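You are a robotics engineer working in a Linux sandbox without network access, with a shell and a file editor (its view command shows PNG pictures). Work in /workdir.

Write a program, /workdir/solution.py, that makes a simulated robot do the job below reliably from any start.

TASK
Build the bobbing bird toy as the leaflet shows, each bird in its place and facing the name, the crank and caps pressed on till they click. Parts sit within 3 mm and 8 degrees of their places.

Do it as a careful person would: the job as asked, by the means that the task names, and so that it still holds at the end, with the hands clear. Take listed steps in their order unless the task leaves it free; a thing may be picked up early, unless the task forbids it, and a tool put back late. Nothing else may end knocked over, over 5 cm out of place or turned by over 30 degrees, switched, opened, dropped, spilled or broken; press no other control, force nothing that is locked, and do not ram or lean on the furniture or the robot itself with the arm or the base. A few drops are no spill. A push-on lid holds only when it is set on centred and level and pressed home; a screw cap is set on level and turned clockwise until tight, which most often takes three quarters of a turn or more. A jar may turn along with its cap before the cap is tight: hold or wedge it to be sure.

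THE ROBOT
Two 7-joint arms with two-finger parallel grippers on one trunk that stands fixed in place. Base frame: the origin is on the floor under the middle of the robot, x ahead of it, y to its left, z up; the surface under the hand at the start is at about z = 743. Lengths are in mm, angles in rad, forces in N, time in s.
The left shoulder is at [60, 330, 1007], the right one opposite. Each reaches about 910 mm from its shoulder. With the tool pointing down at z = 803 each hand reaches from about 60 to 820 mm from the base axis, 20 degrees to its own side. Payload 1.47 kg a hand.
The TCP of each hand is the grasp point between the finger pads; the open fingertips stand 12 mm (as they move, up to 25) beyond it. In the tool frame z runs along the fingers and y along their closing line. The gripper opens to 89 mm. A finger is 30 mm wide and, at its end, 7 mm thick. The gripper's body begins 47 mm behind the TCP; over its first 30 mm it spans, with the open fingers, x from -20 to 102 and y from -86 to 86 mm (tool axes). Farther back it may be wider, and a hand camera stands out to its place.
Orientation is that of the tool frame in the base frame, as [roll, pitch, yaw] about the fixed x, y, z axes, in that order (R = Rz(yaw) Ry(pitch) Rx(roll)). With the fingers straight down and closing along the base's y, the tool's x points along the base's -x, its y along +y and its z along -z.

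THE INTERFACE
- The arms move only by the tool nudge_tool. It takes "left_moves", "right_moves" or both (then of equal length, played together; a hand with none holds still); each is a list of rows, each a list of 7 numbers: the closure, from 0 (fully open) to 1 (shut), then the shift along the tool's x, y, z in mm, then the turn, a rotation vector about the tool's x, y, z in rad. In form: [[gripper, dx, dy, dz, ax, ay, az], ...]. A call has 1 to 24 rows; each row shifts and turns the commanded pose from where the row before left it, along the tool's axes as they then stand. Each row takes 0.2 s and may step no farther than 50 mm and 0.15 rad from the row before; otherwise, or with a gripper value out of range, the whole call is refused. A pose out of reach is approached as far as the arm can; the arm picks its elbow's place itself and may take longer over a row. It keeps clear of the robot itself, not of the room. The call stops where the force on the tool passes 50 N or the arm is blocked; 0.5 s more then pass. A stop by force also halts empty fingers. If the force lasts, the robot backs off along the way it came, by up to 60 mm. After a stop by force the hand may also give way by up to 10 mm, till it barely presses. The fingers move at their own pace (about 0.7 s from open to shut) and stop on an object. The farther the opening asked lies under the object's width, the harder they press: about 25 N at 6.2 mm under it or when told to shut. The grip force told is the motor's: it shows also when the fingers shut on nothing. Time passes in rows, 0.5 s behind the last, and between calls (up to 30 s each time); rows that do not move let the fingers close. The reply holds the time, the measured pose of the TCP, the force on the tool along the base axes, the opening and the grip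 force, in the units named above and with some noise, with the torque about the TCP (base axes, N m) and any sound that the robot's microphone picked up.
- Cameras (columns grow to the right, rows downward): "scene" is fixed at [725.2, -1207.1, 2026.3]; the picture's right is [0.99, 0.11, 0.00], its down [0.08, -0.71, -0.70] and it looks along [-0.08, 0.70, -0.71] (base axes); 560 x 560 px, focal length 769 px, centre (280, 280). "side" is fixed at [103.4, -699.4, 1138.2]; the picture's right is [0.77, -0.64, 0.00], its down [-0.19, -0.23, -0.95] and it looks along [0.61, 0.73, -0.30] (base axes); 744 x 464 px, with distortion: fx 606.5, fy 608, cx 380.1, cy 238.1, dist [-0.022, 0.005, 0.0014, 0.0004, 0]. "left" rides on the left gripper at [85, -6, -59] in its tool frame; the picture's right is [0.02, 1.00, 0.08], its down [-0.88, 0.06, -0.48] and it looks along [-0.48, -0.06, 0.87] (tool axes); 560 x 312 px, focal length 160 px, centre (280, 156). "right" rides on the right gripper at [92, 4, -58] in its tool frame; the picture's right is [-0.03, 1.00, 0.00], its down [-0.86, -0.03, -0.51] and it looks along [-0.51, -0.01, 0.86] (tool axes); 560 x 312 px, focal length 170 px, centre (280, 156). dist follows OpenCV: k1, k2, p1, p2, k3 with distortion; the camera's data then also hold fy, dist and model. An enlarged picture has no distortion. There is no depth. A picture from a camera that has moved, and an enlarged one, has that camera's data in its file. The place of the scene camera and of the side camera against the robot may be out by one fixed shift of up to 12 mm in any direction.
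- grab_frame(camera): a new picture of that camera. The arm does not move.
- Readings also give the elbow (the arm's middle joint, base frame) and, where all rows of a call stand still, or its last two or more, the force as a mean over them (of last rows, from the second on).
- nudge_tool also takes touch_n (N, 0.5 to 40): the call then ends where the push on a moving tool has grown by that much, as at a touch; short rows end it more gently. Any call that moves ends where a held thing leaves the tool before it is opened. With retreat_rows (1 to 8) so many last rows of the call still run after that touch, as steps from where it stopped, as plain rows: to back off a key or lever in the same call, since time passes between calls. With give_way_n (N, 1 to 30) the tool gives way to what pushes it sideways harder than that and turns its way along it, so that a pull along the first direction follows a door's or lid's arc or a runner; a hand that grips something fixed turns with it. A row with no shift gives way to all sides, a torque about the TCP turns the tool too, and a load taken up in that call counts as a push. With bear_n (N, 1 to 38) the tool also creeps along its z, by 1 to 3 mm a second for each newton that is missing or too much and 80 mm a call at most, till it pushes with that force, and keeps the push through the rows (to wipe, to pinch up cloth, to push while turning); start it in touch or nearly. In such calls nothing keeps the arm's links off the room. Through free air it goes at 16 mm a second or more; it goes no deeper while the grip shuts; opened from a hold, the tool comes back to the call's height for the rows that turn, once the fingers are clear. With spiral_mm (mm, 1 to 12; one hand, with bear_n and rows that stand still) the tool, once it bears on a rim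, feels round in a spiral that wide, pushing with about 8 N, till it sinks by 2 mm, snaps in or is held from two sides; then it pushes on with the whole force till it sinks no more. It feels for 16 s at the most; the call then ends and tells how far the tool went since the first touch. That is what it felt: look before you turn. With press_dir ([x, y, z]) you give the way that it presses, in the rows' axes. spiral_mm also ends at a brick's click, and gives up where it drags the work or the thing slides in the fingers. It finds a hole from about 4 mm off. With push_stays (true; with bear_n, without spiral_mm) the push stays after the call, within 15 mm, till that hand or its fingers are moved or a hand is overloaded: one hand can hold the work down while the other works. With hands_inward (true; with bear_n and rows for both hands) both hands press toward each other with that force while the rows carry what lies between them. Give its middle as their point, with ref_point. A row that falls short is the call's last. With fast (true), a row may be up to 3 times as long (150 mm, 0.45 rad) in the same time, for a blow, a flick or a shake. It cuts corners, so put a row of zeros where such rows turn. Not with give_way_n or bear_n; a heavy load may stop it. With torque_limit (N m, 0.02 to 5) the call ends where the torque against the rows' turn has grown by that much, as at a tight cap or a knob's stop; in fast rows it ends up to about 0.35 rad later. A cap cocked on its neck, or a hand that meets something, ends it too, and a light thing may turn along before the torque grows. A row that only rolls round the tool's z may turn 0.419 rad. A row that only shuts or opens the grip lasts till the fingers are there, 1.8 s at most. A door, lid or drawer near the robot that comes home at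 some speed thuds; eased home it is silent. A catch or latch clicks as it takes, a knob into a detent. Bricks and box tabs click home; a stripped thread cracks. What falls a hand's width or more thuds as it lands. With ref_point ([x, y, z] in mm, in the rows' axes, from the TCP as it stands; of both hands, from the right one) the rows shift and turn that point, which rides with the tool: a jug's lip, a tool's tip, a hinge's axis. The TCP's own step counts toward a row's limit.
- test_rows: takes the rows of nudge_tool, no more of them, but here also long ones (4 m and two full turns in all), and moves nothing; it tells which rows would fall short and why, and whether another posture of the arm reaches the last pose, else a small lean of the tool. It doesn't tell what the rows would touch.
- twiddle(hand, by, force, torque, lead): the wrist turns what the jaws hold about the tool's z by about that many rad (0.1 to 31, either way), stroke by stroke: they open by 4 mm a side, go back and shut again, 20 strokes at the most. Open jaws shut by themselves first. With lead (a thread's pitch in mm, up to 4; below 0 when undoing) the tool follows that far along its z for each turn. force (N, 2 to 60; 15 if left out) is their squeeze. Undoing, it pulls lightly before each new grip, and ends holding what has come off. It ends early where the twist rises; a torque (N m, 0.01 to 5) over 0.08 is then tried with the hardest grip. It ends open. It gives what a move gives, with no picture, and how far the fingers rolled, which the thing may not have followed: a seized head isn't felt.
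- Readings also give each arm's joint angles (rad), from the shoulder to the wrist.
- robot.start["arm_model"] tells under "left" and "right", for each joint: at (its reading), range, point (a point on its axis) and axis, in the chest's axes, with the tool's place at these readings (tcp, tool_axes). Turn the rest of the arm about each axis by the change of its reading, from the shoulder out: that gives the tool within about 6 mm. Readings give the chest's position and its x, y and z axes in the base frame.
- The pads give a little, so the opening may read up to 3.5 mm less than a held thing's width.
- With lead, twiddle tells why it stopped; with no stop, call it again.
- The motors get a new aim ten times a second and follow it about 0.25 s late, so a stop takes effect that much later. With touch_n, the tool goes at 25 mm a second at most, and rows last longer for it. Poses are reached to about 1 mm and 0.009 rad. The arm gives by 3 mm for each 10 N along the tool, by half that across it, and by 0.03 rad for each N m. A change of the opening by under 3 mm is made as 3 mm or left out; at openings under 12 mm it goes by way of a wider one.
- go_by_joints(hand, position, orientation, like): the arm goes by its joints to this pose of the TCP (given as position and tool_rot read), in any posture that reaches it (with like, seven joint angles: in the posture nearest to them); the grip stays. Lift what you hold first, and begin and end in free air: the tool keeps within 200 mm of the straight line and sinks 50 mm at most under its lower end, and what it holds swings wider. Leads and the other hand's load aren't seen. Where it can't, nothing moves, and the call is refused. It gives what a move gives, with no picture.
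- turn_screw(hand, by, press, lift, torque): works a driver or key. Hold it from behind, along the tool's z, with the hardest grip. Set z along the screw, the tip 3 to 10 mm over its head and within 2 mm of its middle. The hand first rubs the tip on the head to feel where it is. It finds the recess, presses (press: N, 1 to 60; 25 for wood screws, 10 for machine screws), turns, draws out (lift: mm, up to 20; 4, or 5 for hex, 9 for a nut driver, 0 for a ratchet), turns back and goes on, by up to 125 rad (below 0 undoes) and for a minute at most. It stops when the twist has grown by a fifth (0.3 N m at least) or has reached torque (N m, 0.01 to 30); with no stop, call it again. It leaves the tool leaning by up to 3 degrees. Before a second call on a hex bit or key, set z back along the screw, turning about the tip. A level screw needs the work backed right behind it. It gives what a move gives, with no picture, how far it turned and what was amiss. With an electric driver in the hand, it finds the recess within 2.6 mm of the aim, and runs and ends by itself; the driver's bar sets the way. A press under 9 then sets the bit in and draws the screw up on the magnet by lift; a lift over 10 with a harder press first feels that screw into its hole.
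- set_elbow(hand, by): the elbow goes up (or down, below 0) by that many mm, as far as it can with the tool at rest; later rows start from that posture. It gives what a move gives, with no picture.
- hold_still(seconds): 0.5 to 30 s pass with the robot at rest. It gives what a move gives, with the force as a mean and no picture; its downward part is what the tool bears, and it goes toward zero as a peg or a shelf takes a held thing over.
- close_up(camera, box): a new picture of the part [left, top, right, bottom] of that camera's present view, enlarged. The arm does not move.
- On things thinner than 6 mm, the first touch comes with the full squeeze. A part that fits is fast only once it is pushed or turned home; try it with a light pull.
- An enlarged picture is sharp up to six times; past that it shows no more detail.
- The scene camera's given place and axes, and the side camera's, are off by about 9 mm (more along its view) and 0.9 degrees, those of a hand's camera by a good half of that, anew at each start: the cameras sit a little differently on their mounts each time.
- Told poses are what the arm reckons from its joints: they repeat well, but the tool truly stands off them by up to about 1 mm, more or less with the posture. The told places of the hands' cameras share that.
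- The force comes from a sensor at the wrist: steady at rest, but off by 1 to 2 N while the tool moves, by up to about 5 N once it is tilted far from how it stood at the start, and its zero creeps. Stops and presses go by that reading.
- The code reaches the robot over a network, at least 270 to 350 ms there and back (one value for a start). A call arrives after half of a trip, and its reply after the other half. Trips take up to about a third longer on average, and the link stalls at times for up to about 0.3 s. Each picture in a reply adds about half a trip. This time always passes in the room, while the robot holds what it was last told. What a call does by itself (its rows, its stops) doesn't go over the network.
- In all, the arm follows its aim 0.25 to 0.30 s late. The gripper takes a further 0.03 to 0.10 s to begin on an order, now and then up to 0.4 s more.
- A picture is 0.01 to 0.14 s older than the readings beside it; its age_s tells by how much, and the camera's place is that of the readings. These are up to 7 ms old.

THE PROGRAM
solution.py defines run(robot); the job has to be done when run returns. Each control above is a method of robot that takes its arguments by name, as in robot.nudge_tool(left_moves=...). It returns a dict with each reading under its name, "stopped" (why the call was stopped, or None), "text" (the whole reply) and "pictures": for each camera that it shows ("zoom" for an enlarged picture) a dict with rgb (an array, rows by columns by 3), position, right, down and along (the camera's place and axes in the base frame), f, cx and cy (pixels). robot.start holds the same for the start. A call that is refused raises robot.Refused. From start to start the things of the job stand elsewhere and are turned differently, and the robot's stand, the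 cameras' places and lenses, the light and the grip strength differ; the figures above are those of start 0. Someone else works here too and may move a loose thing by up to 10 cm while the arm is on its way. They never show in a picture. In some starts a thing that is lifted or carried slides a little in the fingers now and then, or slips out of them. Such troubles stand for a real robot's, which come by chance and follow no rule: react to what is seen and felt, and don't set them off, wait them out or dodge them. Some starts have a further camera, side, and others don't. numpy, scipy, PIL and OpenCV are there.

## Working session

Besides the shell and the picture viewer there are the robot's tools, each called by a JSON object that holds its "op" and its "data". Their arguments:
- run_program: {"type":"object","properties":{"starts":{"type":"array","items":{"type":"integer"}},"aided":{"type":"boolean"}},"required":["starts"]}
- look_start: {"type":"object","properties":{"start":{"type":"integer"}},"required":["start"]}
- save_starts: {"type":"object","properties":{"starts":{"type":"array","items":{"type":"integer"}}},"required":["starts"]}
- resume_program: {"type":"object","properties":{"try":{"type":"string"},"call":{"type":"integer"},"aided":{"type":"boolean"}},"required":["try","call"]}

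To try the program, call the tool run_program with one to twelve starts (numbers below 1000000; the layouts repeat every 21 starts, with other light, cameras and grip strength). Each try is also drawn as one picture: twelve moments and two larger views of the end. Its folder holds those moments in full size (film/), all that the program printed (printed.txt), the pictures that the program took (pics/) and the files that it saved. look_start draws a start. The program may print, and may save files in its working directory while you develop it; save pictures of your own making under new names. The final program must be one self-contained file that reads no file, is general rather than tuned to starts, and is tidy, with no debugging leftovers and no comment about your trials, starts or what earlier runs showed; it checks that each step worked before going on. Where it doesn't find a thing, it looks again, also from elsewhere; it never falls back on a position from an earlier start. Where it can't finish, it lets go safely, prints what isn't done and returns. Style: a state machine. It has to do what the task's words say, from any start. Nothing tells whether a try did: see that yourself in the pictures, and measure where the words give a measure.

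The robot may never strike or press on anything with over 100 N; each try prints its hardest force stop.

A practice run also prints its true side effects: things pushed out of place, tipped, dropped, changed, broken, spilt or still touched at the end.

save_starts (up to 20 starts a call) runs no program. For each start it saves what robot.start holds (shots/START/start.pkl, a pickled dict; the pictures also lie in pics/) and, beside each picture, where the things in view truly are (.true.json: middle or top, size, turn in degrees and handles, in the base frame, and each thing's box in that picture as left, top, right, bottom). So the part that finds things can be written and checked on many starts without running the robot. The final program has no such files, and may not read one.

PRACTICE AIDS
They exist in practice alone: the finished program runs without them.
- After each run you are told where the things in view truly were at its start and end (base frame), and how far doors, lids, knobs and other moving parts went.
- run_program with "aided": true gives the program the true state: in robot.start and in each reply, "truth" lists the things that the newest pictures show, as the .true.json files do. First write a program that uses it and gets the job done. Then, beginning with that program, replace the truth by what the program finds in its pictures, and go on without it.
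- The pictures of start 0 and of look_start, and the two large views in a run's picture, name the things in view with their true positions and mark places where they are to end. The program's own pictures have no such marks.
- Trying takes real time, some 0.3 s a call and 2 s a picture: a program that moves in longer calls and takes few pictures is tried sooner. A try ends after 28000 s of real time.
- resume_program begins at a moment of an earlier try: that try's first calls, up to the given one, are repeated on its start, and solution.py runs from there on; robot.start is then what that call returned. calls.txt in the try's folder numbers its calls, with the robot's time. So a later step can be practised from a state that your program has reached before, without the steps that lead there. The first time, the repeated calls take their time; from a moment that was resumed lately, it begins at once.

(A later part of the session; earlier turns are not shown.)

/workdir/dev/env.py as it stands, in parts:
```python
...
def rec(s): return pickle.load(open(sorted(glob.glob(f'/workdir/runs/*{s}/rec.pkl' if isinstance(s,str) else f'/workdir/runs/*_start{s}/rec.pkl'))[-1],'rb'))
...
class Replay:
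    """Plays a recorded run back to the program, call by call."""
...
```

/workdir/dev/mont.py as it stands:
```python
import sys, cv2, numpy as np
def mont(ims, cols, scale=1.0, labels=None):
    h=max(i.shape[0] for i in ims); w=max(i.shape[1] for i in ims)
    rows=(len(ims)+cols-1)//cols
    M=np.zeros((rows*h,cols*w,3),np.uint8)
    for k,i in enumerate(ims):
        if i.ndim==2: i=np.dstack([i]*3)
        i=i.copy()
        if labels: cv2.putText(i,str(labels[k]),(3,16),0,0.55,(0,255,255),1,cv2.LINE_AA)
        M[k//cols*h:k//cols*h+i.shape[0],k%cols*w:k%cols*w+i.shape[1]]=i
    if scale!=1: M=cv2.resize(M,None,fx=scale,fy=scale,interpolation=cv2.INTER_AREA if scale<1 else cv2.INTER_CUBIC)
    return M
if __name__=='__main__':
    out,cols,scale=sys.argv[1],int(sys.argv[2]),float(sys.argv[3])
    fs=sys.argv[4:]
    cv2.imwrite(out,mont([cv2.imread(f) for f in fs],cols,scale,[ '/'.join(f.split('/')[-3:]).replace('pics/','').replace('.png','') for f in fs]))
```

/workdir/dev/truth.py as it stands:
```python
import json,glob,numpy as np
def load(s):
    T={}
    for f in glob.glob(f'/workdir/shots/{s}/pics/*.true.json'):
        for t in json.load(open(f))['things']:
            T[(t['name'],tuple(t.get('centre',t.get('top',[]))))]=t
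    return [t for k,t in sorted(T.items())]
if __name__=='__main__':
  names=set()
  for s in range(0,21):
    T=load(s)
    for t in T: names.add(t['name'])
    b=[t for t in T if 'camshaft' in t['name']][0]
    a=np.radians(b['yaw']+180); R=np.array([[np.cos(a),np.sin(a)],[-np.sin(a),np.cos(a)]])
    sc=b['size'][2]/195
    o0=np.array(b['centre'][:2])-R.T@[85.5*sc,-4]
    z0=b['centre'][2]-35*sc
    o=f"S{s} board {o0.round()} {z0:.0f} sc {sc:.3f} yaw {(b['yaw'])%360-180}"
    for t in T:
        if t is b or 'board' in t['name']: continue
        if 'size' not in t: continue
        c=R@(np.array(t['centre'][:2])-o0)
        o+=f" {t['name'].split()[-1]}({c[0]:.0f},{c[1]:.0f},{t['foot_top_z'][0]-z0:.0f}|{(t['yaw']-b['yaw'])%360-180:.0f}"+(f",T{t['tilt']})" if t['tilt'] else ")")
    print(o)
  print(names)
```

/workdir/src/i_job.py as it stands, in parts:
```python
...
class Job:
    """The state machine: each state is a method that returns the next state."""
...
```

```bash
cd /workdir && sed -n 1,270p src/i_job.py
```

```text
# --------------------------------------------------------------------------- the job


class State(Enum):
    FIND_BOARD = auto()
    CALIBRATE = auto()
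    FIND_PARTS = auto()
    READ_LEAFLET = auto()
    PLAN = auto()
    APPROACH = auto()
    GRASP = auto()
    SET_DOWN = auto()
    CARRY = auto()
    LINE_UP = auto()
    INSERT = auto()
    RELEASE = auto()
    PRESS = auto()
    RECOVER = auto()
    INSPECT = auto()
    FINISH = auto()
    DONE = auto()


class Job:
    """The state machine: each state is a method that returns the next state."""

    def __init__(self, robot):
        self.robot, self.bench = robot, Bench(robot)
        self.frame = self.step = self.hold = self.goal = None
        self.steps, self.survey, self.brace = [], [], []
        self.counts = Counter()

    def run(self):
        state = State.FIND_BOARD
        while state is not State.DONE:
            LOG("==", state.name)
            DUMP(self, state)
            try:
                state = getattr(self, state.name.lower())()
            except (Trouble, self.robot.Refused) as trouble:
                print("%s: %s" % (self.step.name if self.step else "looking", trouble))
                LOG("TROUBLE", trouble)
                if self.count("troubles") > (8 if self.steps else 3):
                    state = State.FINISH
                else:
                    state = State.RECOVER if self.steps else State.FIND_BOARD

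    def count(self, what):
        """Counts how often something has come to pass in the present step."""
        self.counts[self.step, what] += 1
        return self.counts[self.step, what]

    # ---- getting ready

    def find_board(self):
        bench = self.bench
        area = WORK_PLACE + grid((-210, 220), (-480, 560), 40)
        for arm in bench.arms:
            elsewhere = shift(*bench.chance.uniform((0, -40, 0), (60, 40, 60)) * bool(self.counts))
            arm.swing_to(elsewhere @ bench.resting_pose(arm))
        board, scale, found = find_board([arm.look(area) for arm in bench.arms], WORK_PLACE[2])
        if found < 0.5:
            raise Trouble("the board isn't seen")
        bench.parts = []
        bench.set_board(board, scale, unknown_height=115)
        self.frame = Part("frame", scale)
        spots = apply(board, grid((-160, 100), (-240, 240), 6))
        pictures = [arm.look(np.vstack([spots, spots + 100 * Z])) for arm in bench.arms]
        found = search(pictures, self.frame.shape, headings(np.eye(4), range(0, 180, 6)), spots, 5)
        if not found:
            raise Trouble("the frame isn't seen")
        self.frame.pose = found[0][1]
        return State.CALIBRATE

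    def half_of_board(self, arm):
        return apply(self.bench.board, grid((-200, 170), sorted((0, 385 * arm.sign)), 46))

    def calibrate(self):
        """Looks at the frame from near and at the board from afar, and fits cameras, scale and board to that."""
        bench, frame = self.bench, self.frame
        pictures, hands, surveys = [], [], ([], [])
        for hand, arm in enumerate(bench.arms):
            near = bench.viewpoints(arm, apply(frame.pose, frame.shape.corners), 235, 5)
            for pose in near:
                bench.travel(arm, pose)
                pictures.append(bench.look_at(arm, frame.shape, frame.pose, 22))
            for pose in bench.viewpoints(arm, self.half_of_board(arm), 390, 3):
                bench.travel(arm, pose)
                surveys[hand].append(bench.look(arm, self.half_of_board(arm), 1.3))
                if surveys[hand][-1].shows(apply(frame.pose, frame.shape.corners)).mean() > 0.3:
                    pictures.append(bench.look_at(arm, frame.shape, frame.pose, 25))
            bench.rest(arm)
            hands += [hand] * (len(pictures) - len(hands))
        fixes, pose, scale, found = calibrate(pictures, hands, frame.pose, bench.scale)
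        LOG("calibration", scale, found, *[np.r_[f[:3, 3], 1000 * rotvec(f)] for f in fixes])
        if min(np.median(found[np.equal(hands, hand)]) for hand in (0, 1)) < 0.7:
            raise Trouble("the pictures of the frame don't agree")
        for picture, hand in zip(pictures, hands):
            picture.pose = picture.pose @ fixes[hand]
        mat = apply(bench.board, grid((-130, 130), (-330, 330), 10))
        for arm, fix, survey in zip(bench.arms, fixes, surveys):
            arm.set_mount(arm.mount @ fix)
            arm.mat_tint = np.median(np.vstack([picture.tints(mat[picture.shows(mat)]) for picture in survey]), axis=0)
            for picture in survey:
                picture.pose, picture.mat_tint = picture.pose @ fix, arm.mat_tint
        self.survey = surveys[0] + surveys[1]
        board = shift(0, 0, pose[2, 3] - bench.board[2, 3]) @ bench.board
        shape = mat_shape(scale)
        bench.set_board(fit_pose(self.survey + pictures, shape, board, level_doubts(shape), (12, 6, 3, 1.5)), scale)
        self.frame = Part("frame", scale)
        self.frame.pose = pose
        kit = [Part(kind, scale) for kind in ("deck", "camshaft")] + [Part("bird", scale, paint) for paint in BIRD_NAMES]
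        bench.parts = [self.frame, *kit] + [Part(kind, scale) for kind in ("crank", "rod", "rod", "rod", "cap", "cap")]
        return State.FIND_PARTS

    def find_parts(self):
        self.seek(self.survey)
        if self.missing() and self.count("searches") < 2:
            raise Trouble("not found: " + ", ".join(part.name for part in self.missing()))
        return State.READ_LEAFLET

    def read_leaflet(self):
        bench = self.bench
        sheet = bench.board @ shift(BOARD_HALF[0] * bench.scale + 25, 0, -BOARD_THICKNESS) @ turn(-Y * np.radians(58))
        pictures = self.survey
        for y in (-130, -60, 0, 130):
            sureness, order = max((read_bird_order(picture, sheet) for picture in pictures), key=lambda read: read[0])
            LOG("leaflet", sureness, order)
            if sureness > 0.4:
                self.steps = building_steps(self.frame, order, bench.scale)
                return State.PLAN
            pictures = bench.look_round(apply(sheet, (50, y, 0)), 130, 2)
        raise Trouble("the leaflet can't be read")

    # ---- finding and following parts

    def missing(self):
        return [part for part in self.bench.parts if part.pose is None]

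    def spot(self, pictures, spots, least):
        """Gives the missing parts the places on some spots at which the pictures show them."""
        bench = self.bench
        terrain = Terrain(bench.floor.heights, bench.bodies())
        for name in dict.fromkeys(part.name for part in self.missing()):
            wanted = [part for part in self.missing() if part.name == name]
            shape = wanted[0].shape
            for score, pose in sightings(pictures, wanted[0], spots, bench.bodies(), terrain, len(wanted)):
                skin = apply(pose, shape.skin)
                buried = sum(np.mean(body.distance(apply(inv(at), skin)) < 0.5) for body, at in bench.bodies()[1:])
                if wanted and score > least and buried < 0.15:
                    wanted.pop().pose = right_way_round(pictures, wanted[-1], pose, bench.bodies())
                    LOG("found", name, score, apply(pose, shape.centre), pose[:3, 0], pose[:3, 2])

    def seek(self, pictures, near=None):
        """Finds the missing parts: in the given pictures, near a point if one is given, else all over the table."""
        bench = self.bench
        spots = grid((200, 950), (-650, 750), 2)
        x, y = apply(inv(bench.board), spots)[:, :2].T
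        spots = spots[(x > -300) & (x < 180) & (abs(y) < 440)]
        spots[:, 2] = bench.floor.height(spots)
        on_board = spots[:, 2] > bench.board[2, 3] - 1
        for least in (SURE, SURE, (SURE + LIKELY) / 2, LIKELY)[near is None:]:
            if not self.missing():
                break
            pictures = pictures or self.look_all_over()
            on_things = np.c_[spots[:, :2], Terrain(0, bench.bodies()).height(spots)]
            for places in (spots[on_board], spots[~on_board], on_things[on_things[:, 2] > 0]):
                self.spot(pictures, places if near is None else places[norm((places - near)[:, :2]) < 180], least)
            pictures = near = None

    def look_all_over(self):
        bench, pictures = self.bench, []
        for arm in bench.arms:
            if not arm.load:
                bench.rest(bench.other(arm))
                arm.set_gap(WIDEST_GAP)
                for pose in bench.viewpoints(arm, self.half_of_board(arm), 350, 3):
                    bench.travel(arm, pose)
                    pictures.append(bench.look(arm, self.half_of_board(arm), 1.6))
        return pictures

    def built(self):
        return [step.part for step in self.steps if step.part]

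    def spare(self):
        """The parts that lie about."""
        others = self.built() + self.missing() + [arm.load for arm in self.bench.arms]
        return [part for part in self.bench.parts[1:] if part not in others]

    def refit(self, pictures, part, doubts, start=None):
        """Whether the pictures show a part about where it was; if so, its exact place is noted."""
        screens = self.bench.bodies([part])
        pose = fit_pose(pictures, part.shape, part.pose if start is None else start, doubts, (4, 2, 1, 0.6), screens)
        score = likeness(pictures, part.shape, pose, screens)
        LOG("refit", part.name, score, apply(pose, part.shape.centre) - apply(part.pose, part.shape.centre), 57.3 * rotvec(pose @ inv(part.pose)))
        SHOW(pictures, part.shape, pose, screens)
        if score > LIKELY:
            self.shift_part(part, pose)
        return score > LIKELY

    def shift_part(self, part, pose):
        """Notes a part's pose; the frame takes along what is built into it."""
        for member in self.built() * (part is self.frame) + [part]:
            member.pose = pose @ inv(part.pose) @ member.pose

    def follow(self, arm, part, doubts, start=None):
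        if not self.refit([self.bench.look_at(arm, part.shape, part.pose)], part, doubts, start):
            raise Trouble("the %s isn't where it should be" % part.name)

    def follow_frame(self, arm):
        """Measures the frame as this hand's camera sees it from where it is."""
        pose = self.frame.pose
        level = frames([*pose[:2, 3], self.bench.board[2, 3]], unit(pose[:3, 0] * [1, 1, 0]), Z)
        self.follow(arm, self.frame, [10, 10, 1, 0.002, 0.002, 0.1], level)

    def take_stock(self, centre):
        """Looks round a place, and finds anew whatever is no longer there as it was."""
        bench, frame = self.bench, self.frame
        centre = np.r_[centre[:2], bench.board[2, 3] + 40]
        pictures = bench.look_round(centre, 135, 3)
        for part in [frame] + self.spare():
            screens = [] if part is frame else bench.bodies([part])
            views = [picture for picture in pictures if exposure(picture, part.shape, part.pose, screens) > 0.45]
            doubts = (level_doubts if part is frame or len(views) < 2 else free_doubts)(part.shape)
            if not views and part is not (self.hold and self.hold.part) or self.refit(views, part, doubts):
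                continue
            if part is frame:
                self.shift_part(frame, find_toy(pictures, frame, self.built(), bench.board[2, 3]))
            else:
                part.pose = None
        self.seek(pictures, centre)

    def feel_in_hand(self):
        """Checks that the part is still held, and measures how it sits in the fingers."""
        arm, part = self.hold.arm, self.hold.part
        if arm.gap < 4:
            raise Trouble("the fingers are empty")
        picture, screens = self.bench.look_at(arm, part.shape, part.pose), self.bench.bodies([part])
        tool = picture.pose @ inv(arm.mount)
        in_hand, found = fit_in_fingers(picture, tool, part.shape, part.in_hand, screens)
        LOG("in hand", part.name, found, arm.gap - self.hold.width, apply(in_hand @ inv(part.in_hand), (0, 0, 15)) - (0, 0, 15), 57.3 * rotvec(in_hand @ inv(part.in_hand)))
        SHOW([picture], part.shape, tool @ in_hand, screens)
        if found < 0.45:
            raise Trouble("it isn't seen in the fingers")
        part.in_hand, part.pose = in_hand, arm.pose @ in_hand

    # ---- one part

    def plan(self):
        """Ticks off the next step if its part sits in place, else chooses a part and a hold for it."""
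        step = self.step = next((step for step in self.steps if not step.part), None)
        self.hold = None
        if not step:
            return State.INSPECT
        parts = [part for part in self.spare() if part.name == step.name]
        seated = next(filter(step.holds, parts), None)
        if seated and self.counts[step, "insertions"]:
            if step.loose and self.count("presses") <= 3:
                return State.PRESS
            step.part = seated
            return State.PLAN
        if self.count("holds") > 12:
            return State.FINISH
        if not parts:
            raise Trouble("it isn't found")
        choices = [holds for holds in (Holds(self.bench, part, step) for part in parts) if holds.possible()]
        self.hold = min((holds.best() for holds in choices), key=lambda hold: hold.cost, default=None)
        if not self.hold:
```

```bash
cd /workdir && sed -n 271,520p src/i_job.py; cat dev/record.py dev/env.py dev/ed.py dev/show.sh dev/build.sh
```

```text
            self.hold = self.clearing_hold(parts[0])
        LOG("hold", self.hold.part.name, self.hold.cost, self.hold.arm.side, self.hold.tool[:3, 1:].T.ravel(), self.hold.set_down is not None and self.hold.set_down[:3, 2:].T.ravel())
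        if not np.isfinite(self.hold.cost):
            raise Trouble("no hand can take the %s where it lies" % self.hold.part.name)
        return State.APPROACH

    def clearing_hold(self, part):
        """A hold that takes aside another part which leaves the hands no room for this one."""
        places = np.vstack([apply(part.pose, part.shape.corners), apply(self.frame.pose, np.outer((-130, 130), X))])
        others = sorted((other for other in self.spare() if other is not part),
                        key=lambda other: other.shape.distance(apply(inv(other.pose), places)).min())
        for count, other in enumerate(others[:5], 1):
            if Holds(self.bench, part, self.step, others[:count]).possible():
                return Holds(self.bench, other, [step for step in self.steps if step.name == other.name][-1]).aside()
        return Holds(self.bench, part, self.step).aside()

    def approach(self):
        bench, (_, part, arm, tool, width, _) = self.bench, self.hold
        grasp, doubts = inv(part.pose) @ tool, level_doubts(part.shape)
        if part.kind == "cap" and abs(part.pose[2, 2]) > 0.9:
            doubts[5] = 1e-5
        bench.rest(bench.other(arm))
        arm.set_gap(width + PLAY)
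        bench.travel(arm, hovering(tool))
        self.follow(arm, part, doubts)
        self.hold = self.hold._replace(tool=part.pose @ grasp)
        return State.GRASP

    def grasp(self):
        _, part, arm, tool, width, set_down = self.hold
        arm.glide(backed_off(tool, 25), tool, pace=5, touch_n=5)
        astray = (inv(arm.pose) @ tool)[:3, 3]
        LOG("grasp", astray)
        if norm(astray) > 2.5:
            raise Trouble("the fingers met something on their way down")
        arm.set_gap(0)
        if abs(arm.gap - width) > 6:
            arm.set_gap(width + PLAY)
            raise Trouble("the fingers didn't close on it as they should")
        arm.load, part.in_hand = part, shift(astray[0], 0, astray[2]) @ inv(tool) @ part.pose
        arm.move_to(shift(0, 0, HOVER) @ tool, pace=12)
        self.feel_in_hand()
        return State.CARRY if set_down is None else State.SET_DOWN

    def tool_for(self, poses):
        """The best tool pose that brings the held part to a pose, or to one of several."""
        arm, part, terrain = self.hold.arm, self.hold.part, self.bench.terrain()
        tools = (poses.reshape(-1, 1, 4, 4) @ part.twins @ inv(part.in_hand)).reshape(-1, 4, 4)
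        for lift in (0, 3, 8):
            costs = awkwardness(arm, shift(0, 0, lift) @ tools, arm.gap, terrain, lenient=lift > 0)
            if np.isfinite(costs.min()):
                return tools[np.argmin(costs + 0.03 * abs(solve_joints(arm.shoulder, tools)[0][:, 6] - arm.joints[6]))]
        raise Trouble("it can't be put there as it now sits in the fingers")

    def set_down(self):
        arm, part = self.hold.arm, self.hold.part
        self.bench.travel(arm, shift(0, 0, HOVER) @ self.tool_for(self.hold.set_down))
        self.feel_in_hand()
        self.put_down(self.tool_for(self.hold.set_down))
        part.pose = nearest_twin(part, self.hold.set_down, part.pose)
        self.follow(arm, part, level_doubts(part.shape))
        return State.PLAN

    def put_down(self, tool):
        self.hold.arm.glide(shift(0, 0, -3) @ tool, pace=4, touch_n=4)
        self.let_go()

    def put_aside(self):
        """Frees the hand: the part is laid on a bare spot, on a steady side if that can be done."""
        bench, arm, part = self.bench, self.hold.arm, self.hold.part
        try:
            tool = self.tool_for(resting_poses(bench, part))
        except Trouble:
            corners = apply(part.pose, part.shape.corners)
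            spot = min(free_spots(bench, part), key=lambda spot: norm(spot - arm.shoulder))
            tool = shift(*spot - [*corners.mean(0)[:2], corners[:, 2].min()]) @ arm.pose
        bench.travel(arm, shift(0, 0, HOVER) @ tool)
        self.put_down(tool)

    def let_go(self):
        arm = self.hold.arm
        arm.glide(arm.pose)
        arm.load = None
        arm.set_gap(max(arm.gap, self.hold.width) + PLAY)
        arm.move_to(backed_off(arm.pose, 25), hovering(arm.pose), pace=12)

    def carry(self):
        """Brings the part over its seat and looks at the frame; the deck, which would hide it, stops beside it."""
        arm, step, frame = self.hold.arm, self.step, self.frame.pose
        tool = self.tool_for(step.seat)
        detour = {"deck": -85 * frame[:3, 1] * np.sign(frame[0, 1]), "crank": 50 * Z}.get(step.name, 0 * Z)
        self.bench.travel(arm, shift(*detour) @ step.before(tool, 20))
        self.follow_frame(arm)
        if step.name == "crank":
            self.set_brace()
        self.counts[step, "misses"] = 0
        return State.LINE_UP

    def line_up(self):
        """Measures the seat and the held part with the same camera, from nearly the same place."""
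        arm, part, step = self.hold.arm, self.hold.part, self.step
        seat = nearest_twin(part, step.seat, part.pose)
        if step.host:
            host, mouth = step.host.part, step.before(step.seat, 0)[:3, 3]
            self.follow(arm, host, step.host.slack)
            astray = apply(host.pose @ inv(nearest_twin(host, step.host.seat, host.pose)), mouth) - mouth
            seat = shift(*astray) @ seat
            LOG("host", astray)
        self.feel_in_hand()
        self.goal = seat @ inv(part.in_hand)
        return State.INSERT

    def set_brace(self):
        """Sets the free hand's fingers behind the far post, so that the frame bears the push on the crank."""
        arm, point, way, pose = plan_brace(self.bench, self.bench.terrain())
        if pose is None:
            raise Trouble("there is no room to hold the frame")
        arm.set_gap(BRACE_GAP)
        self.bench.travel(arm, shift(*50 * Z - 12 * way) @ pose, make_room=False)
        self.brace = [(arm, point, way)]
        arm.move_to(shift(*-12 * way) @ pose, pace=5, touch_n=6)
        arm.glide(pose, pace=3, touch_n=4)

    def lift_brace(self):
        while self.brace:
            arm, _, way = self.brace.pop()
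            arm.move_to(shift(*-8 * way) @ arm.pose, shift(*60 * Z - 8 * way) @ arm.pose, pace=8)
            self.bench.rest(arm)

    def insert(self):
        """Slides the part in; where it catches on the mouth, it is drawn back to be tried a little aside."""
        arm, part, step, inward = self.hold.arm, self.hold.part, self.step, self.step.inward
        clicks, misses = arm.clicks, self.counts[step, "misses"]
        aside = apply(turn(inward * 2.4 * misses), 0.7 * misses ** 0.5 * self.frame.pose[:3, 1])
        goal = shift(*aside) @ self.goal
        outside = step.before(goal, step.standoff)
        if norm((outside - arm.pose)[:3, 3]) > 15:
            arm.move_to(arm.raised(outside, arm.pose[2, 3]), outside, pace=10, touch_n=8)
        arm.settle_at(step.before(goal, 3), step.before(step.seat, 3)[:3, 3], inward)
        self.count("insertions")
        arm.glide(shift(*inward * (step.depth + 6)) @ arm.aim, pace=2.5, touch_n=6)
        short = (goal - arm.pose)[:3, 3] @ inward
        LOG("short", step.name, short, (arm.pose - goal)[:3, 3])
        if arm.gap < 4:
            raise Trouble("the fingers are empty")
        if short > (7 if step.name == "rod" else 3) and arm.clicks == clicks:
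            arm.move_to(outside, pace=8)
            if self.count("misses") > 10:
                raise Trouble("it doesn't go in")
            if step.name not in ("deck", "crank"):
                self.follow_frame(arm)
            return State.LINE_UP
        if step.loose and arm.clicks == clicks or TEST(step):
            press_home([(arm, apply(part.pose, (0, 0, 7)), inward), *self.brace], short + (5 if self.brace else 2))
        step.loose &= arm.clicks == clicks
        LOG("seated", step.name, arm.clicks - clicks, (arm.pose - goal)[:3, 3])
        return State.RELEASE

    def release(self):
        arm, part, step = self.hold.arm, self.hold.part, self.step
        self.let_go()
        self.lift_brace()
        self.follow_frame(arm)
        self.follow(arm, part, step.slack, nearest_twin(part, step.seat, part.pose))
        LOG("check", part.name, apply(inv(self.frame.pose) @ part.pose, part.shape.centre) - apply(step.place, part.shape.centre))
        if not step.holds(part):
            raise Trouble("it doesn't seem to sit right")
        return State.PLAN

    def press(self):
        """A part that sits in place but hasn't clicked is pushed home with shut fingers."""
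        bench, step = self.bench, self.step
        point = apply(step.seat, Z * bench.scale * (CAP_HEIGHT if step.name == "cap" else CRANK_THICKNESS))
        arm = min(bench.arms, key=lambda arm: norm(point - 300 * step.inward - arm.shoulder))
        pose = poking_pose(arm, point, step.inward, 0, bench.terrain())
        if pose is None:
            raise Trouble("there is no room to press it")
        on_frame, clicks = inv(self.frame.pose) @ pose, arm.clicks
        bench.rest(bench.other(arm))
        arm.set_gap(0)
        bench.travel(arm, shift(*50 * Z - 10 * step.inward) @ pose)
        self.follow_frame(arm)
        if step.name == "crank":
            self.set_brace()
        pose = self.frame.pose @ on_frame
        arm.move_to(shift(*-10 * step.inward) @ pose, pace=5, touch_n=6)
        arm.glide(shift(*3 * step.inward) @ pose, pace=2.5, touch_n=5)
        press_home([(arm, point, step.inward), *self.brace], 8)
        step.loose &= arm.clicks == clicks
        arm.move_to(shift(*-8 * step.inward) @ pose, shift(*60 * Z - 8 * step.inward) @ pose, pace=8)
        self.lift_brace()
        return State.PLAN

    def free_hands(self):
        """Draws the hands back from whatever they touch, and notes whether a part is still held."""
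        for arm in self.bench.arms:
            if arm.pose[2, 3] < self.bench.board[2, 3] + 220:
                arm.glide(arm.pose, arm.raised(arm.pose, arm.pose[2, 3] + 50), pace=8)
            else:
                arm.glide(arm.pose)
            if arm.gap < 4:
                arm.load = None
        self.brace = []

    def recover(self):
        self.free_hands()
        part = self.hold.part if self.hold else self.frame
        if self.hold and self.hold.arm.load:
            before = self.frame.pose
            self.take_stock(before[:3, 3])
            if norm((self.frame.pose - before)[:3, 3]) > 4 and self.hold.set_down is None:
                return State.CARRY
            self.put_aside()
        self.take_stock((self.frame if part.pose is None else part).pose[:3, 3])
        return State.PLAN

    # ---- the end

    def inspect(self):
        """Looks the finished toy over; a bird that has left its place is put on again."""
        pictures = self.bench.look_round(apply(self.frame.pose, (0, 0, 90)), 115, 3, 2.2)
        if not self.refit(pictures, self.frame, level_doubts(self.frame.shape)):
            raise Trouble("the toy isn't where it was")
        for step in self.steps[-3:]:
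            if not (self.refit(pictures, step.part, free_doubts(step.part.shape)) and step.holds(step.part)):
                step.part = None
            else: LOG("final", step.name, (inv(step.seat) @ step.part.pose)[:3, 3], 57.3 * rotvec(inv(step.seat) @ step.part.pose))
        if len(self.built()) < len(self.steps):
            raise Trouble("a bird doesn't sit right")
        return State.FINISH

    def finish(self):
        """Leaves the hands empty and clear, and tells how far the job got."""
        for _ in range(3):
            try:
                self.free_hands()
                if self.hold and self.hold.arm.load:
                    self.put_aside()
                for arm in self.bench.arms:
                    self.bench.rest(arm)
                break
            except (Trouble, self.robot.Refused) as trouble:
                print("clearing the hands: %s" % trouble)
        undone = [step.name + (" (no click)" if step.part else "") for step in self.steps if step.loose or not step.part]
        print("Not done: " + (", ".join(undone) or "the whole toy") if undone or not self.steps else "The toy is built.")
        return State.DONE


def run(robot):
    Job(robot).run()


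import pickle as _pickle, time as _time, traceback as _tb
class _Rec:
    def __init__(s, robot):
        s._r = robot; s.start = robot.start; s.Refused = robot.Refused; s.log = []; s.f = open('log.txt', 'w'); s.t = 0; s.n = 0
    def __getattr__(s, name):
        def call(**kw):
            s.n += 1
            try: r = getattr(s._r, name)(**kw)
            except s._r.Refused as e:
                s.log.append((name, kw, str(e))); s.f.write(f'{s.n} {name} REFUSED {e}\n'); raise
            c = dict(r); c['pictures'] = {k: {**v, 'rgb': cv2.imencode('.png', np.asarray(v['rgb'], np.uint8), [cv2.IMWRITE_PNG_COMPRESSION, 1])[1]} for k, v in r.get('pictures', {}).items()}
            s.log.append((name, kw, c))
            if 'left_position' in r:
                s.t = r['time_s']; h = kw.get('hand') or ('left' if 'left_moves' in kw else 'right')
                o = {k: v for k, v in kw.items() if k not in ('hand', 'position', 'orientation', 'like', 'left_moves', 'right_moves', 'press_dir')}
                extra = {k: str(v)[:90] for k, v in r.items() if not k.startswith(('left', 'right', 'chest', 'time_s', 'text', 'pictures', 'truth')) and v}
                s.f.write(f"  [{s.n}] {s.t:.0f}s {name[:5]} {h[0]} {np.round(r[h+'_position'],1).tolist()} F{np.round(r[h+'_ft_force'],1).tolist()} gap {r[h+'_finger_gap']} {o or ''} {extra or ''}\n"); s.f.flush()
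            return r
        return call
_run = run
_REC = None
def LOG(*a):
    if _REC: _REC.f.write(f'[{_REC.n}] ' + ' '.join(str(np.round(x, 2)) if isinstance(x, (np.ndarray, float)) else str(x) for x in a) + '\n'); _REC.f.flush()
KEEP = {}
def run(robot):
    global _REC
    np.set_printoptions(suppress=True, linewidth=200)
    _REC = _Rec(robot); t0 = _time.time()
    try: _run(_REC)
    except Exception: LOG(_tb.format_exc()); print(_tb.format_exc()[-900:])
    finally:
        print('sim %.0f s, real %.0f s, cpu %.0f s, calls %d' % (_REC.t, _time.time() - t0, _time.process_time(), _REC.n))
        _pickle.dump(dict(start=robot.start, log=_REC.log, keep=KEEP), open('rec.pkl', 'wb'))
def SHOW(pictures, shape, pose, screens=()):
    for j, pic in enumerate(pictures):
        k = 2 if pic.size[0] < 600 else 1
        im = cv2.resize((np.clip(pic.rgb[:, :, ::-1] ** 0.8, 0, 1) * 255).astype(np.uint8), None, fx=k, fy=k, interpolation=cv2.INTER_CUBIC)
        P = (Outline(pic, shape, pose, screens).pixels + .5) * k - .5
        for p in P: cv2.circle(im, (int(p[0] * 16), int(p[1] * 16)), 20, (255, 255, 0), -1, cv2.LINE_AA, 4)
        if len(P):
            a = np.maximum(P.min(0) - 90, 0).astype(int); b = (P.max(0) + 90).astype(int); im = im[a[1]:b[1], a[0]:b[0]]
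        _REC.shown = getattr(_REC, '__dict__').get('shown', 0) + 1; cv2.imwrite(f's{_REC.n:03d}_{_REC.shown:03d}.jpg', im)
def DUMP(job, state):
    if state.name not in ('PLAN', 'GRASP', 'CARRY', 'LINE_UP', 'INSERT', 'RECOVER', 'CHECK', 'INSPECT', 'PRESS', 'FIND_PARTS', 'SET_DOWN'): return
    b = job.bench; idx = lambda p: None if p is None else b.parts.index(p)
    KEEP[_REC.n, state.name] = _pickle.loads(_pickle.dumps(dict(board=b.board, scale=b.scale, parts=[(p.kind, p.paint if p.kind == 'bird' else None, p.pose, p.in_hand) for p in b.parts],
        arms=[(a.mount, a.told_mount, a.mat_tint, a.closure, idx(a.load), a.shoulder, a.lens.f) for a in b.arms], goal=job.goal,
        steps=job.steps and [(s.name, idx(s.part), s.loose) for s in job.steps], step=job.step and job.steps.index(job.step),
        hold=job.hold and (job.hold.cost, idx(job.hold.part), b.arms.index(job.hold.arm), *job.hold[3:]))))
def TEST(step): return step.name == 'red bird' and _REC.start['left_position'][0] % 1 < 0.35
import sys,pickle,time,glob,json,os
sys.path.insert(0,'/workdir/dev')
from mont import mont
import truth
for f in sorted(glob.glob('/workdir/src/*.py')): exec(compile(open(f).read(),f,'exec'))
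np.set_printoptions(suppress=True,precision=2,linewidth=200)
def LOG(*a): print(*[np.round(x,2) if isinstance(x,(np.ndarray,float)) else x for x in a])
KEEP={}
def dec(d): return dict(d,rgb=cv2.imdecode(d['rgb'],1))
def rec(s): return pickle.load(open(sorted(glob.glob(f'/workdir/runs/*{s}/rec.pkl' if isinstance(s,str) else f'/workdir/runs/*_start{s}/rec.pkl'))[-1],'rb'))
def bgr(p): return (np.clip(p.rgb[:,:,::-1]**0.8,0,1)*255).astype(np.uint8)
def draw(pic,items,k=2,crop=True,size=None):
    im=cv2.resize(bgr(pic),None,fx=k,fy=k,interpolation=cv2.INTER_CUBIC); allp=[]
    for shape,pose in items:
        o=Outline(pic,shape,pose,[i for i in items if i[1] is not pose]); P=(o.pixels+.5)*k-.5; allp.append(P)
        for p in P: cv2.circle(im,(int(p[0]*16),int(p[1]*16)),12,(255,255,0),-1,cv2.LINE_AA,4)
    P=np.vstack(allp if crop is True or not crop else allp[:crop])
    if crop and len(P):
        a=np.maximum(P.min(0)-25*k,0).astype(int); b=(P.max(0)+25*k).astype(int); im=im[a[1]:b[1],a[0]:b[0]]
    if size:
        f=min(size[0]/im.shape[1],size[1]/im.shape[0]); im=cv2.resize(im,None,fx=f,fy=f,interpolation=cv2.INTER_AREA)
    return im
def euler(T): return np.degrees(Rotation.from_matrix(T[:3,:3]).as_euler('xyz'))
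def true_board(s):
    T=truth.load(s%21 if s>39 else s); sh=[t for t in T if 'camshaft' in t['name']][0]; cr=[t for t in T if 'crank' in t['name']][0]; f=[t for t in T if 'frame' in t['name']][0]
    sc=sh['size'][2]/200; b=[t for t in T if 'project board' in t['name']]
    yaw=(b[0]['yaw']+45)%90-45 if b else cr['yaw'] if s%21!=18 else 4
    B=turn(Z*np.radians(yaw)); B[:3,3]=np.array(sh['centre'])-B[:3,:3]@[88*sc,-4,0]
    if b: B[:2,3]=b[0]['centre'][:2]
    B[2,3]=f['foot_top_z'][0]
    return B,sc,T
def load_views(s,fixes=None):
    R=rec(s); K=R['keep']
    class Rb: start=R['start']
    bench=Bench(Rb); out=[]
    if fixes is not None:
        for a,f in zip(bench.arms,fixes): a.set_mount(a.mount@f)
    for tag,side,d in K['pics']:
        a=bench.arms[side=='right']; p=Picture(dec(d),d['tool']@a.mount,[(a.hand(88)[0],d['tool'])]); p.tag=tag; p.side=side; out.append(p)
    return bench,K,out
def SHOW(*a): pass
def DUMP(*a): pass
def TEST(*a): return False
class Replay:
    """Plays a recorded run back to the program, call by call."""
    class Refused(Exception): pass
    def __init__(s,R,n=0): s.R=R; s.start=R['start']; s.n=n
    def __getattr__(s,name):
        def call(**kw):
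            nm,k,r=s.R['log'][s.n]; s.n+=1
            assert nm==name,(s.n,nm,name)
            if isinstance(r,str): raise s.Refused(r)
            return dict(r,pictures={c:dec(v) for c,v in r['pictures'].items()})
        return call
def restore(R,n,state=None):
    """The job as it was at the last dump at or before call n."""
    key=[k for k in R['keep'] if k[0]<=n and state in(None,k[1])][-1]; K=R['keep'][key]
    job=Job(Replay(R,key[0])); b=job.bench; b.set_board(K['board'],K['scale']); b.parts=[]
    for kind,paint,pose,ih in K['parts']:
        p=Part(kind,b.scale,paint); p.pose,p.in_hand=pose,ih; b.parts.append(p)
    job.frame=b.parts[0]; P=lambda i:None if i is None else b.parts[i]
    last=[r for _,_,r in R['log'][:key[0]] if not isinstance(r,str) and 'left_position' in r][-1]
    for a,(m,tm,tint,cl,load,*_) in zip(b.arms,K['arms']): a.set_mount(m); a.mat_tint=tint; a.closure=cl; a.load=P(load); a.note(last); a.aim=a.pose
    if K['steps']:
        inv_names={v:k for k,v in BIRD_NAMES.items()}
        job.steps=building_steps(job.frame,[inv_names[s[0]] for s in K['steps'][-3:]],b.scale)
        for s,(_,i,l) in zip(job.steps,K['steps']): s.part=P(i); s.loose=l
        job.step=None if K['step'] is None else job.steps[K['step']]
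    if K['hold']: h=K['hold']; job.hold=Hold(h[0],P(h[1]),b.arms[h[2]],*h[3:])
    job.goal=K['goal']; return job
def views(R,job,a,b):
    """The mosaics taken in calls a..b."""
    out=[]; n=a-1; log=R['log']
    while n<min(b,len(log)):
        if log[n][0]!='close_up': n+=1; continue
        last=[r for _,_,r in log[:n] if not isinstance(r,str) and 'left_position' in r][-1]
        side=log[n][1]['camera']; arm=job.bench.arms[side=='right']; m=n+1; B=lambda i:np.array(log[i][1]['box'])
        while m<len(log) and log[m][0]=='close_up' and log[m][1]['camera']==side and abs((B(m)[2]-B(m)[0])-(B(n)[2]-B(n)[0]))<1e-6 and (abs(B(m)[0]-B(m-1)[2])<1e-6 or abs(B(m)[1]-B(m-1)[3])<1e-6): m+=1
        shots=[dec(log[i][2]['pictures']['zoom']) for i in range(n,m)]; w=sum(abs(B(i)[1]-B(n)[1])<1e-6 for i in range(n,m))
        tool=camera_pose(shots[0])@inv(arm.told_mount)
        p=Picture({**shots[0],'rgb':np.vstack([np.hstack([s['rgb'] for s in shots[k:k+w]]) for k in range(0,len(shots),w)])},tool@arm.mount,[(arm.hand(last[side+'_finger_gap'])[0],tool)],arm.mat_tint)
        p.n=m; p.tiles=m-n; p.side=side; p.tool=tool; out.append(p); n=m
    return out
def sub(f,a,b,n=1):
    f='/workdir/'+f; s=open(f).read(); assert s.count(a)>=1,(f,a); assert n!=1 or s.count(a)==1,(f,a,s.count(a)); open(f,'w').write(s.replace(a,b))
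def between(f,a,b,new):
    f='/workdir/'+f; s=open(f).read(); i=s.index(a); j=s.index(b,i) if b else len(s); open(f,'w').write(s[:i]+new+s[j:])
# usage: show.sh run pattern-from [n lines] : compact log
awk "/$2/{p=1} p" /workdir/runs/$1/log.txt | grep -v "${4:-^XXX}" | cut -c1-190 | sed 's/  */ /g; s/\[ /[/g; s/ \]/]/g' | head -${3:-40}
cd /workdir; cat src/*.py dev/record.py "$@" > solution.py; python -m py_compile solution.py; rm -rf __pycache__
```

```bash
cd /workdir && cat > /tmp/x/prof.py <<'EOF'
exec(open('/workdir/dev/env.py').read())
import cProfile,pstats
R=rec(sys.argv[1])
def LOG(*a):
    if a[0]=='==' and a[1]=='READ_LEAFLET': raise SystemExit
    if a[0] in('found','=='): print(time.process_time(),*[np.round(x,2) if isinstance(x,(np.ndarray,float)) else x for x in a])
rp=Replay(R); job=Job(rp)
pr=cProfile.Profile()
try: pr.runcall(job.run)
except SystemExit: pass
print([(p.size,list(p.edge_maps)) for p in job.survey])
pstats.Stats(pr).sort_stats('cumtime').print_stats(28)
EOF
python /tmp/x/prof.py 011_start28 | cut -c1-170
```

```text
0.758517292 == FIND_BOARD
5.33921701 == CALIBRATE
10.921893103 == FIND_PARTS
18.879943129 found deck 0.91 [546.16 260.69 764.32] [-0.08 -1.    0.  ] [0. 0. 1.]
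33.868664938 found camshaft 0.83 [788.48  65.2  775.67] [0.99 0.13 0.07] [ 0.13 -0.99 -0.06]
63.278011024 found white bird 0.86 [ 717.67 -112.54  780.08] [0.91 0.41 0.  ] [-0. -0.  1.]
67.623364639 found green bird 0.83 [ 699.06 -245.77  780.08] [-0.95  0.31 -0.  ] [-0. -0.  1.]
89.126045327 found crank 0.87 [ 646.31 -178.71  775.23] [1.   0.08 0.  ] [ 0.08 -1.   -0.  ]
93.246559254 found rod 0.88 [753.06 284.81 785.13] [1.   0.07 0.  ] [-0.  0.  1.]
93.249905836 found rod 0.87 [757.53 235.66 785.13] [1.   0.06 0.  ] [-0. -0.  1.]
93.258968153 found rod 0.76 [727.57 324.32 785.13] [0.25 0.97 0.  ] [-0.  0.  1.]
99.256687585 found cap 0.98 [811.72 263.15 765.4 ] [ 1.   -0.02  0.  ] [-0. -0.  1.]
109.002523518 found cap 1.0 [718.38 413.02 753.79] [ 1.   -0.04 -0.  ] [ 0. -0.  1.]
125.001828649 found red bird 0.8 [ 814.1  -171.59  780.08] [-0.31 -0.95 -0.  ] [ 0. -0.  1.]
[(array([560, 624]), [7, 6, 5, 4, 3, 2]), (array([1120,  624]), [9, 6, 5, 7, 4, 3, 2]), (array([1120,  624]), [5, 7, 8, 6, 3, 4, 2]), (array([560, 624]), [6, 5, 3]), (arr
         37335254 function calls (37334893 primitive calls) in 116.566 seconds

   Ordered by: cumulative time
   List reduced from 581 to 28 due to restriction <28>

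   ncalls  tottime  percall  cumtime  percall filename:lineno(function)
       40    0.276    0.007   77.694    1.942 /workdir/src/d_vision.py:192(search)
     3463   16.856    0.005   77.217    0.022 /workdir/src/d_vision.py:172(match_edges)
   114504    5.880    0.000   54.780    0.000 /workdir/src/b_shape.py:91(hides)
    79556    3.864    0.000   50.748    0.001 /workdir/src/b_shape.py:138(seen_edges)
   562387   20.860    0.000   37.326    0.000 /workdir/src/b_shape.py:23(hides)
  2967687   25.419    0.000   25.419    0.000 {method 'reduce' of 'numpy.ufunc' objects}
     4574    0.949    0.000   20.441    0.004 /workdir/src/d_vision.py:37(shows)
   827105    3.993    0.000   18.695    0.000 /workdir/src/a_geom.py:25(dot)
      203    0.497    0.002    9.809    0.048 /workdir/src/d_vision.py:126(fit_edges)
      201    0.003    0.000    9.399    0.047 /workdir/src/g_sight.py:39(fit_pose)
     2966    0.129    0.000    7.486    0.003 /workdir/src/d_vision.py:84(__init__)
        1    0.001    0.001    4.924    4.924 /workdir/src/i_job.py:80(calibrate)
     3463    0.767    0.000    4.742    0.001 /workdir/src/d_vision.py:53(edge_map)
   478280    0.220    0.000    4.373    0.000 {method 'max' of 'numpy.ndarray' objects}
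   468493    0.207    0.000    3.879    0.000 {method 'min' of 'numpy.ndarray' objects}
      188    0.047    0.000    3.819    0.020 /workdir/src/g_sight.py:127(likeness)
   203001    0.191    0.000    3.299    0.000 /workdir/src/a_geom.py:21(norm)
        1    0.001    0.001    3.038    3.038 /workdir/src/i_job.py:57(find_board)
   123635    0.816    0.000    2.890    0.000 /workdir/src/a_geom.py:16(unit)
      638    2.556    0.004    2.556    0.004 {dilate}
```

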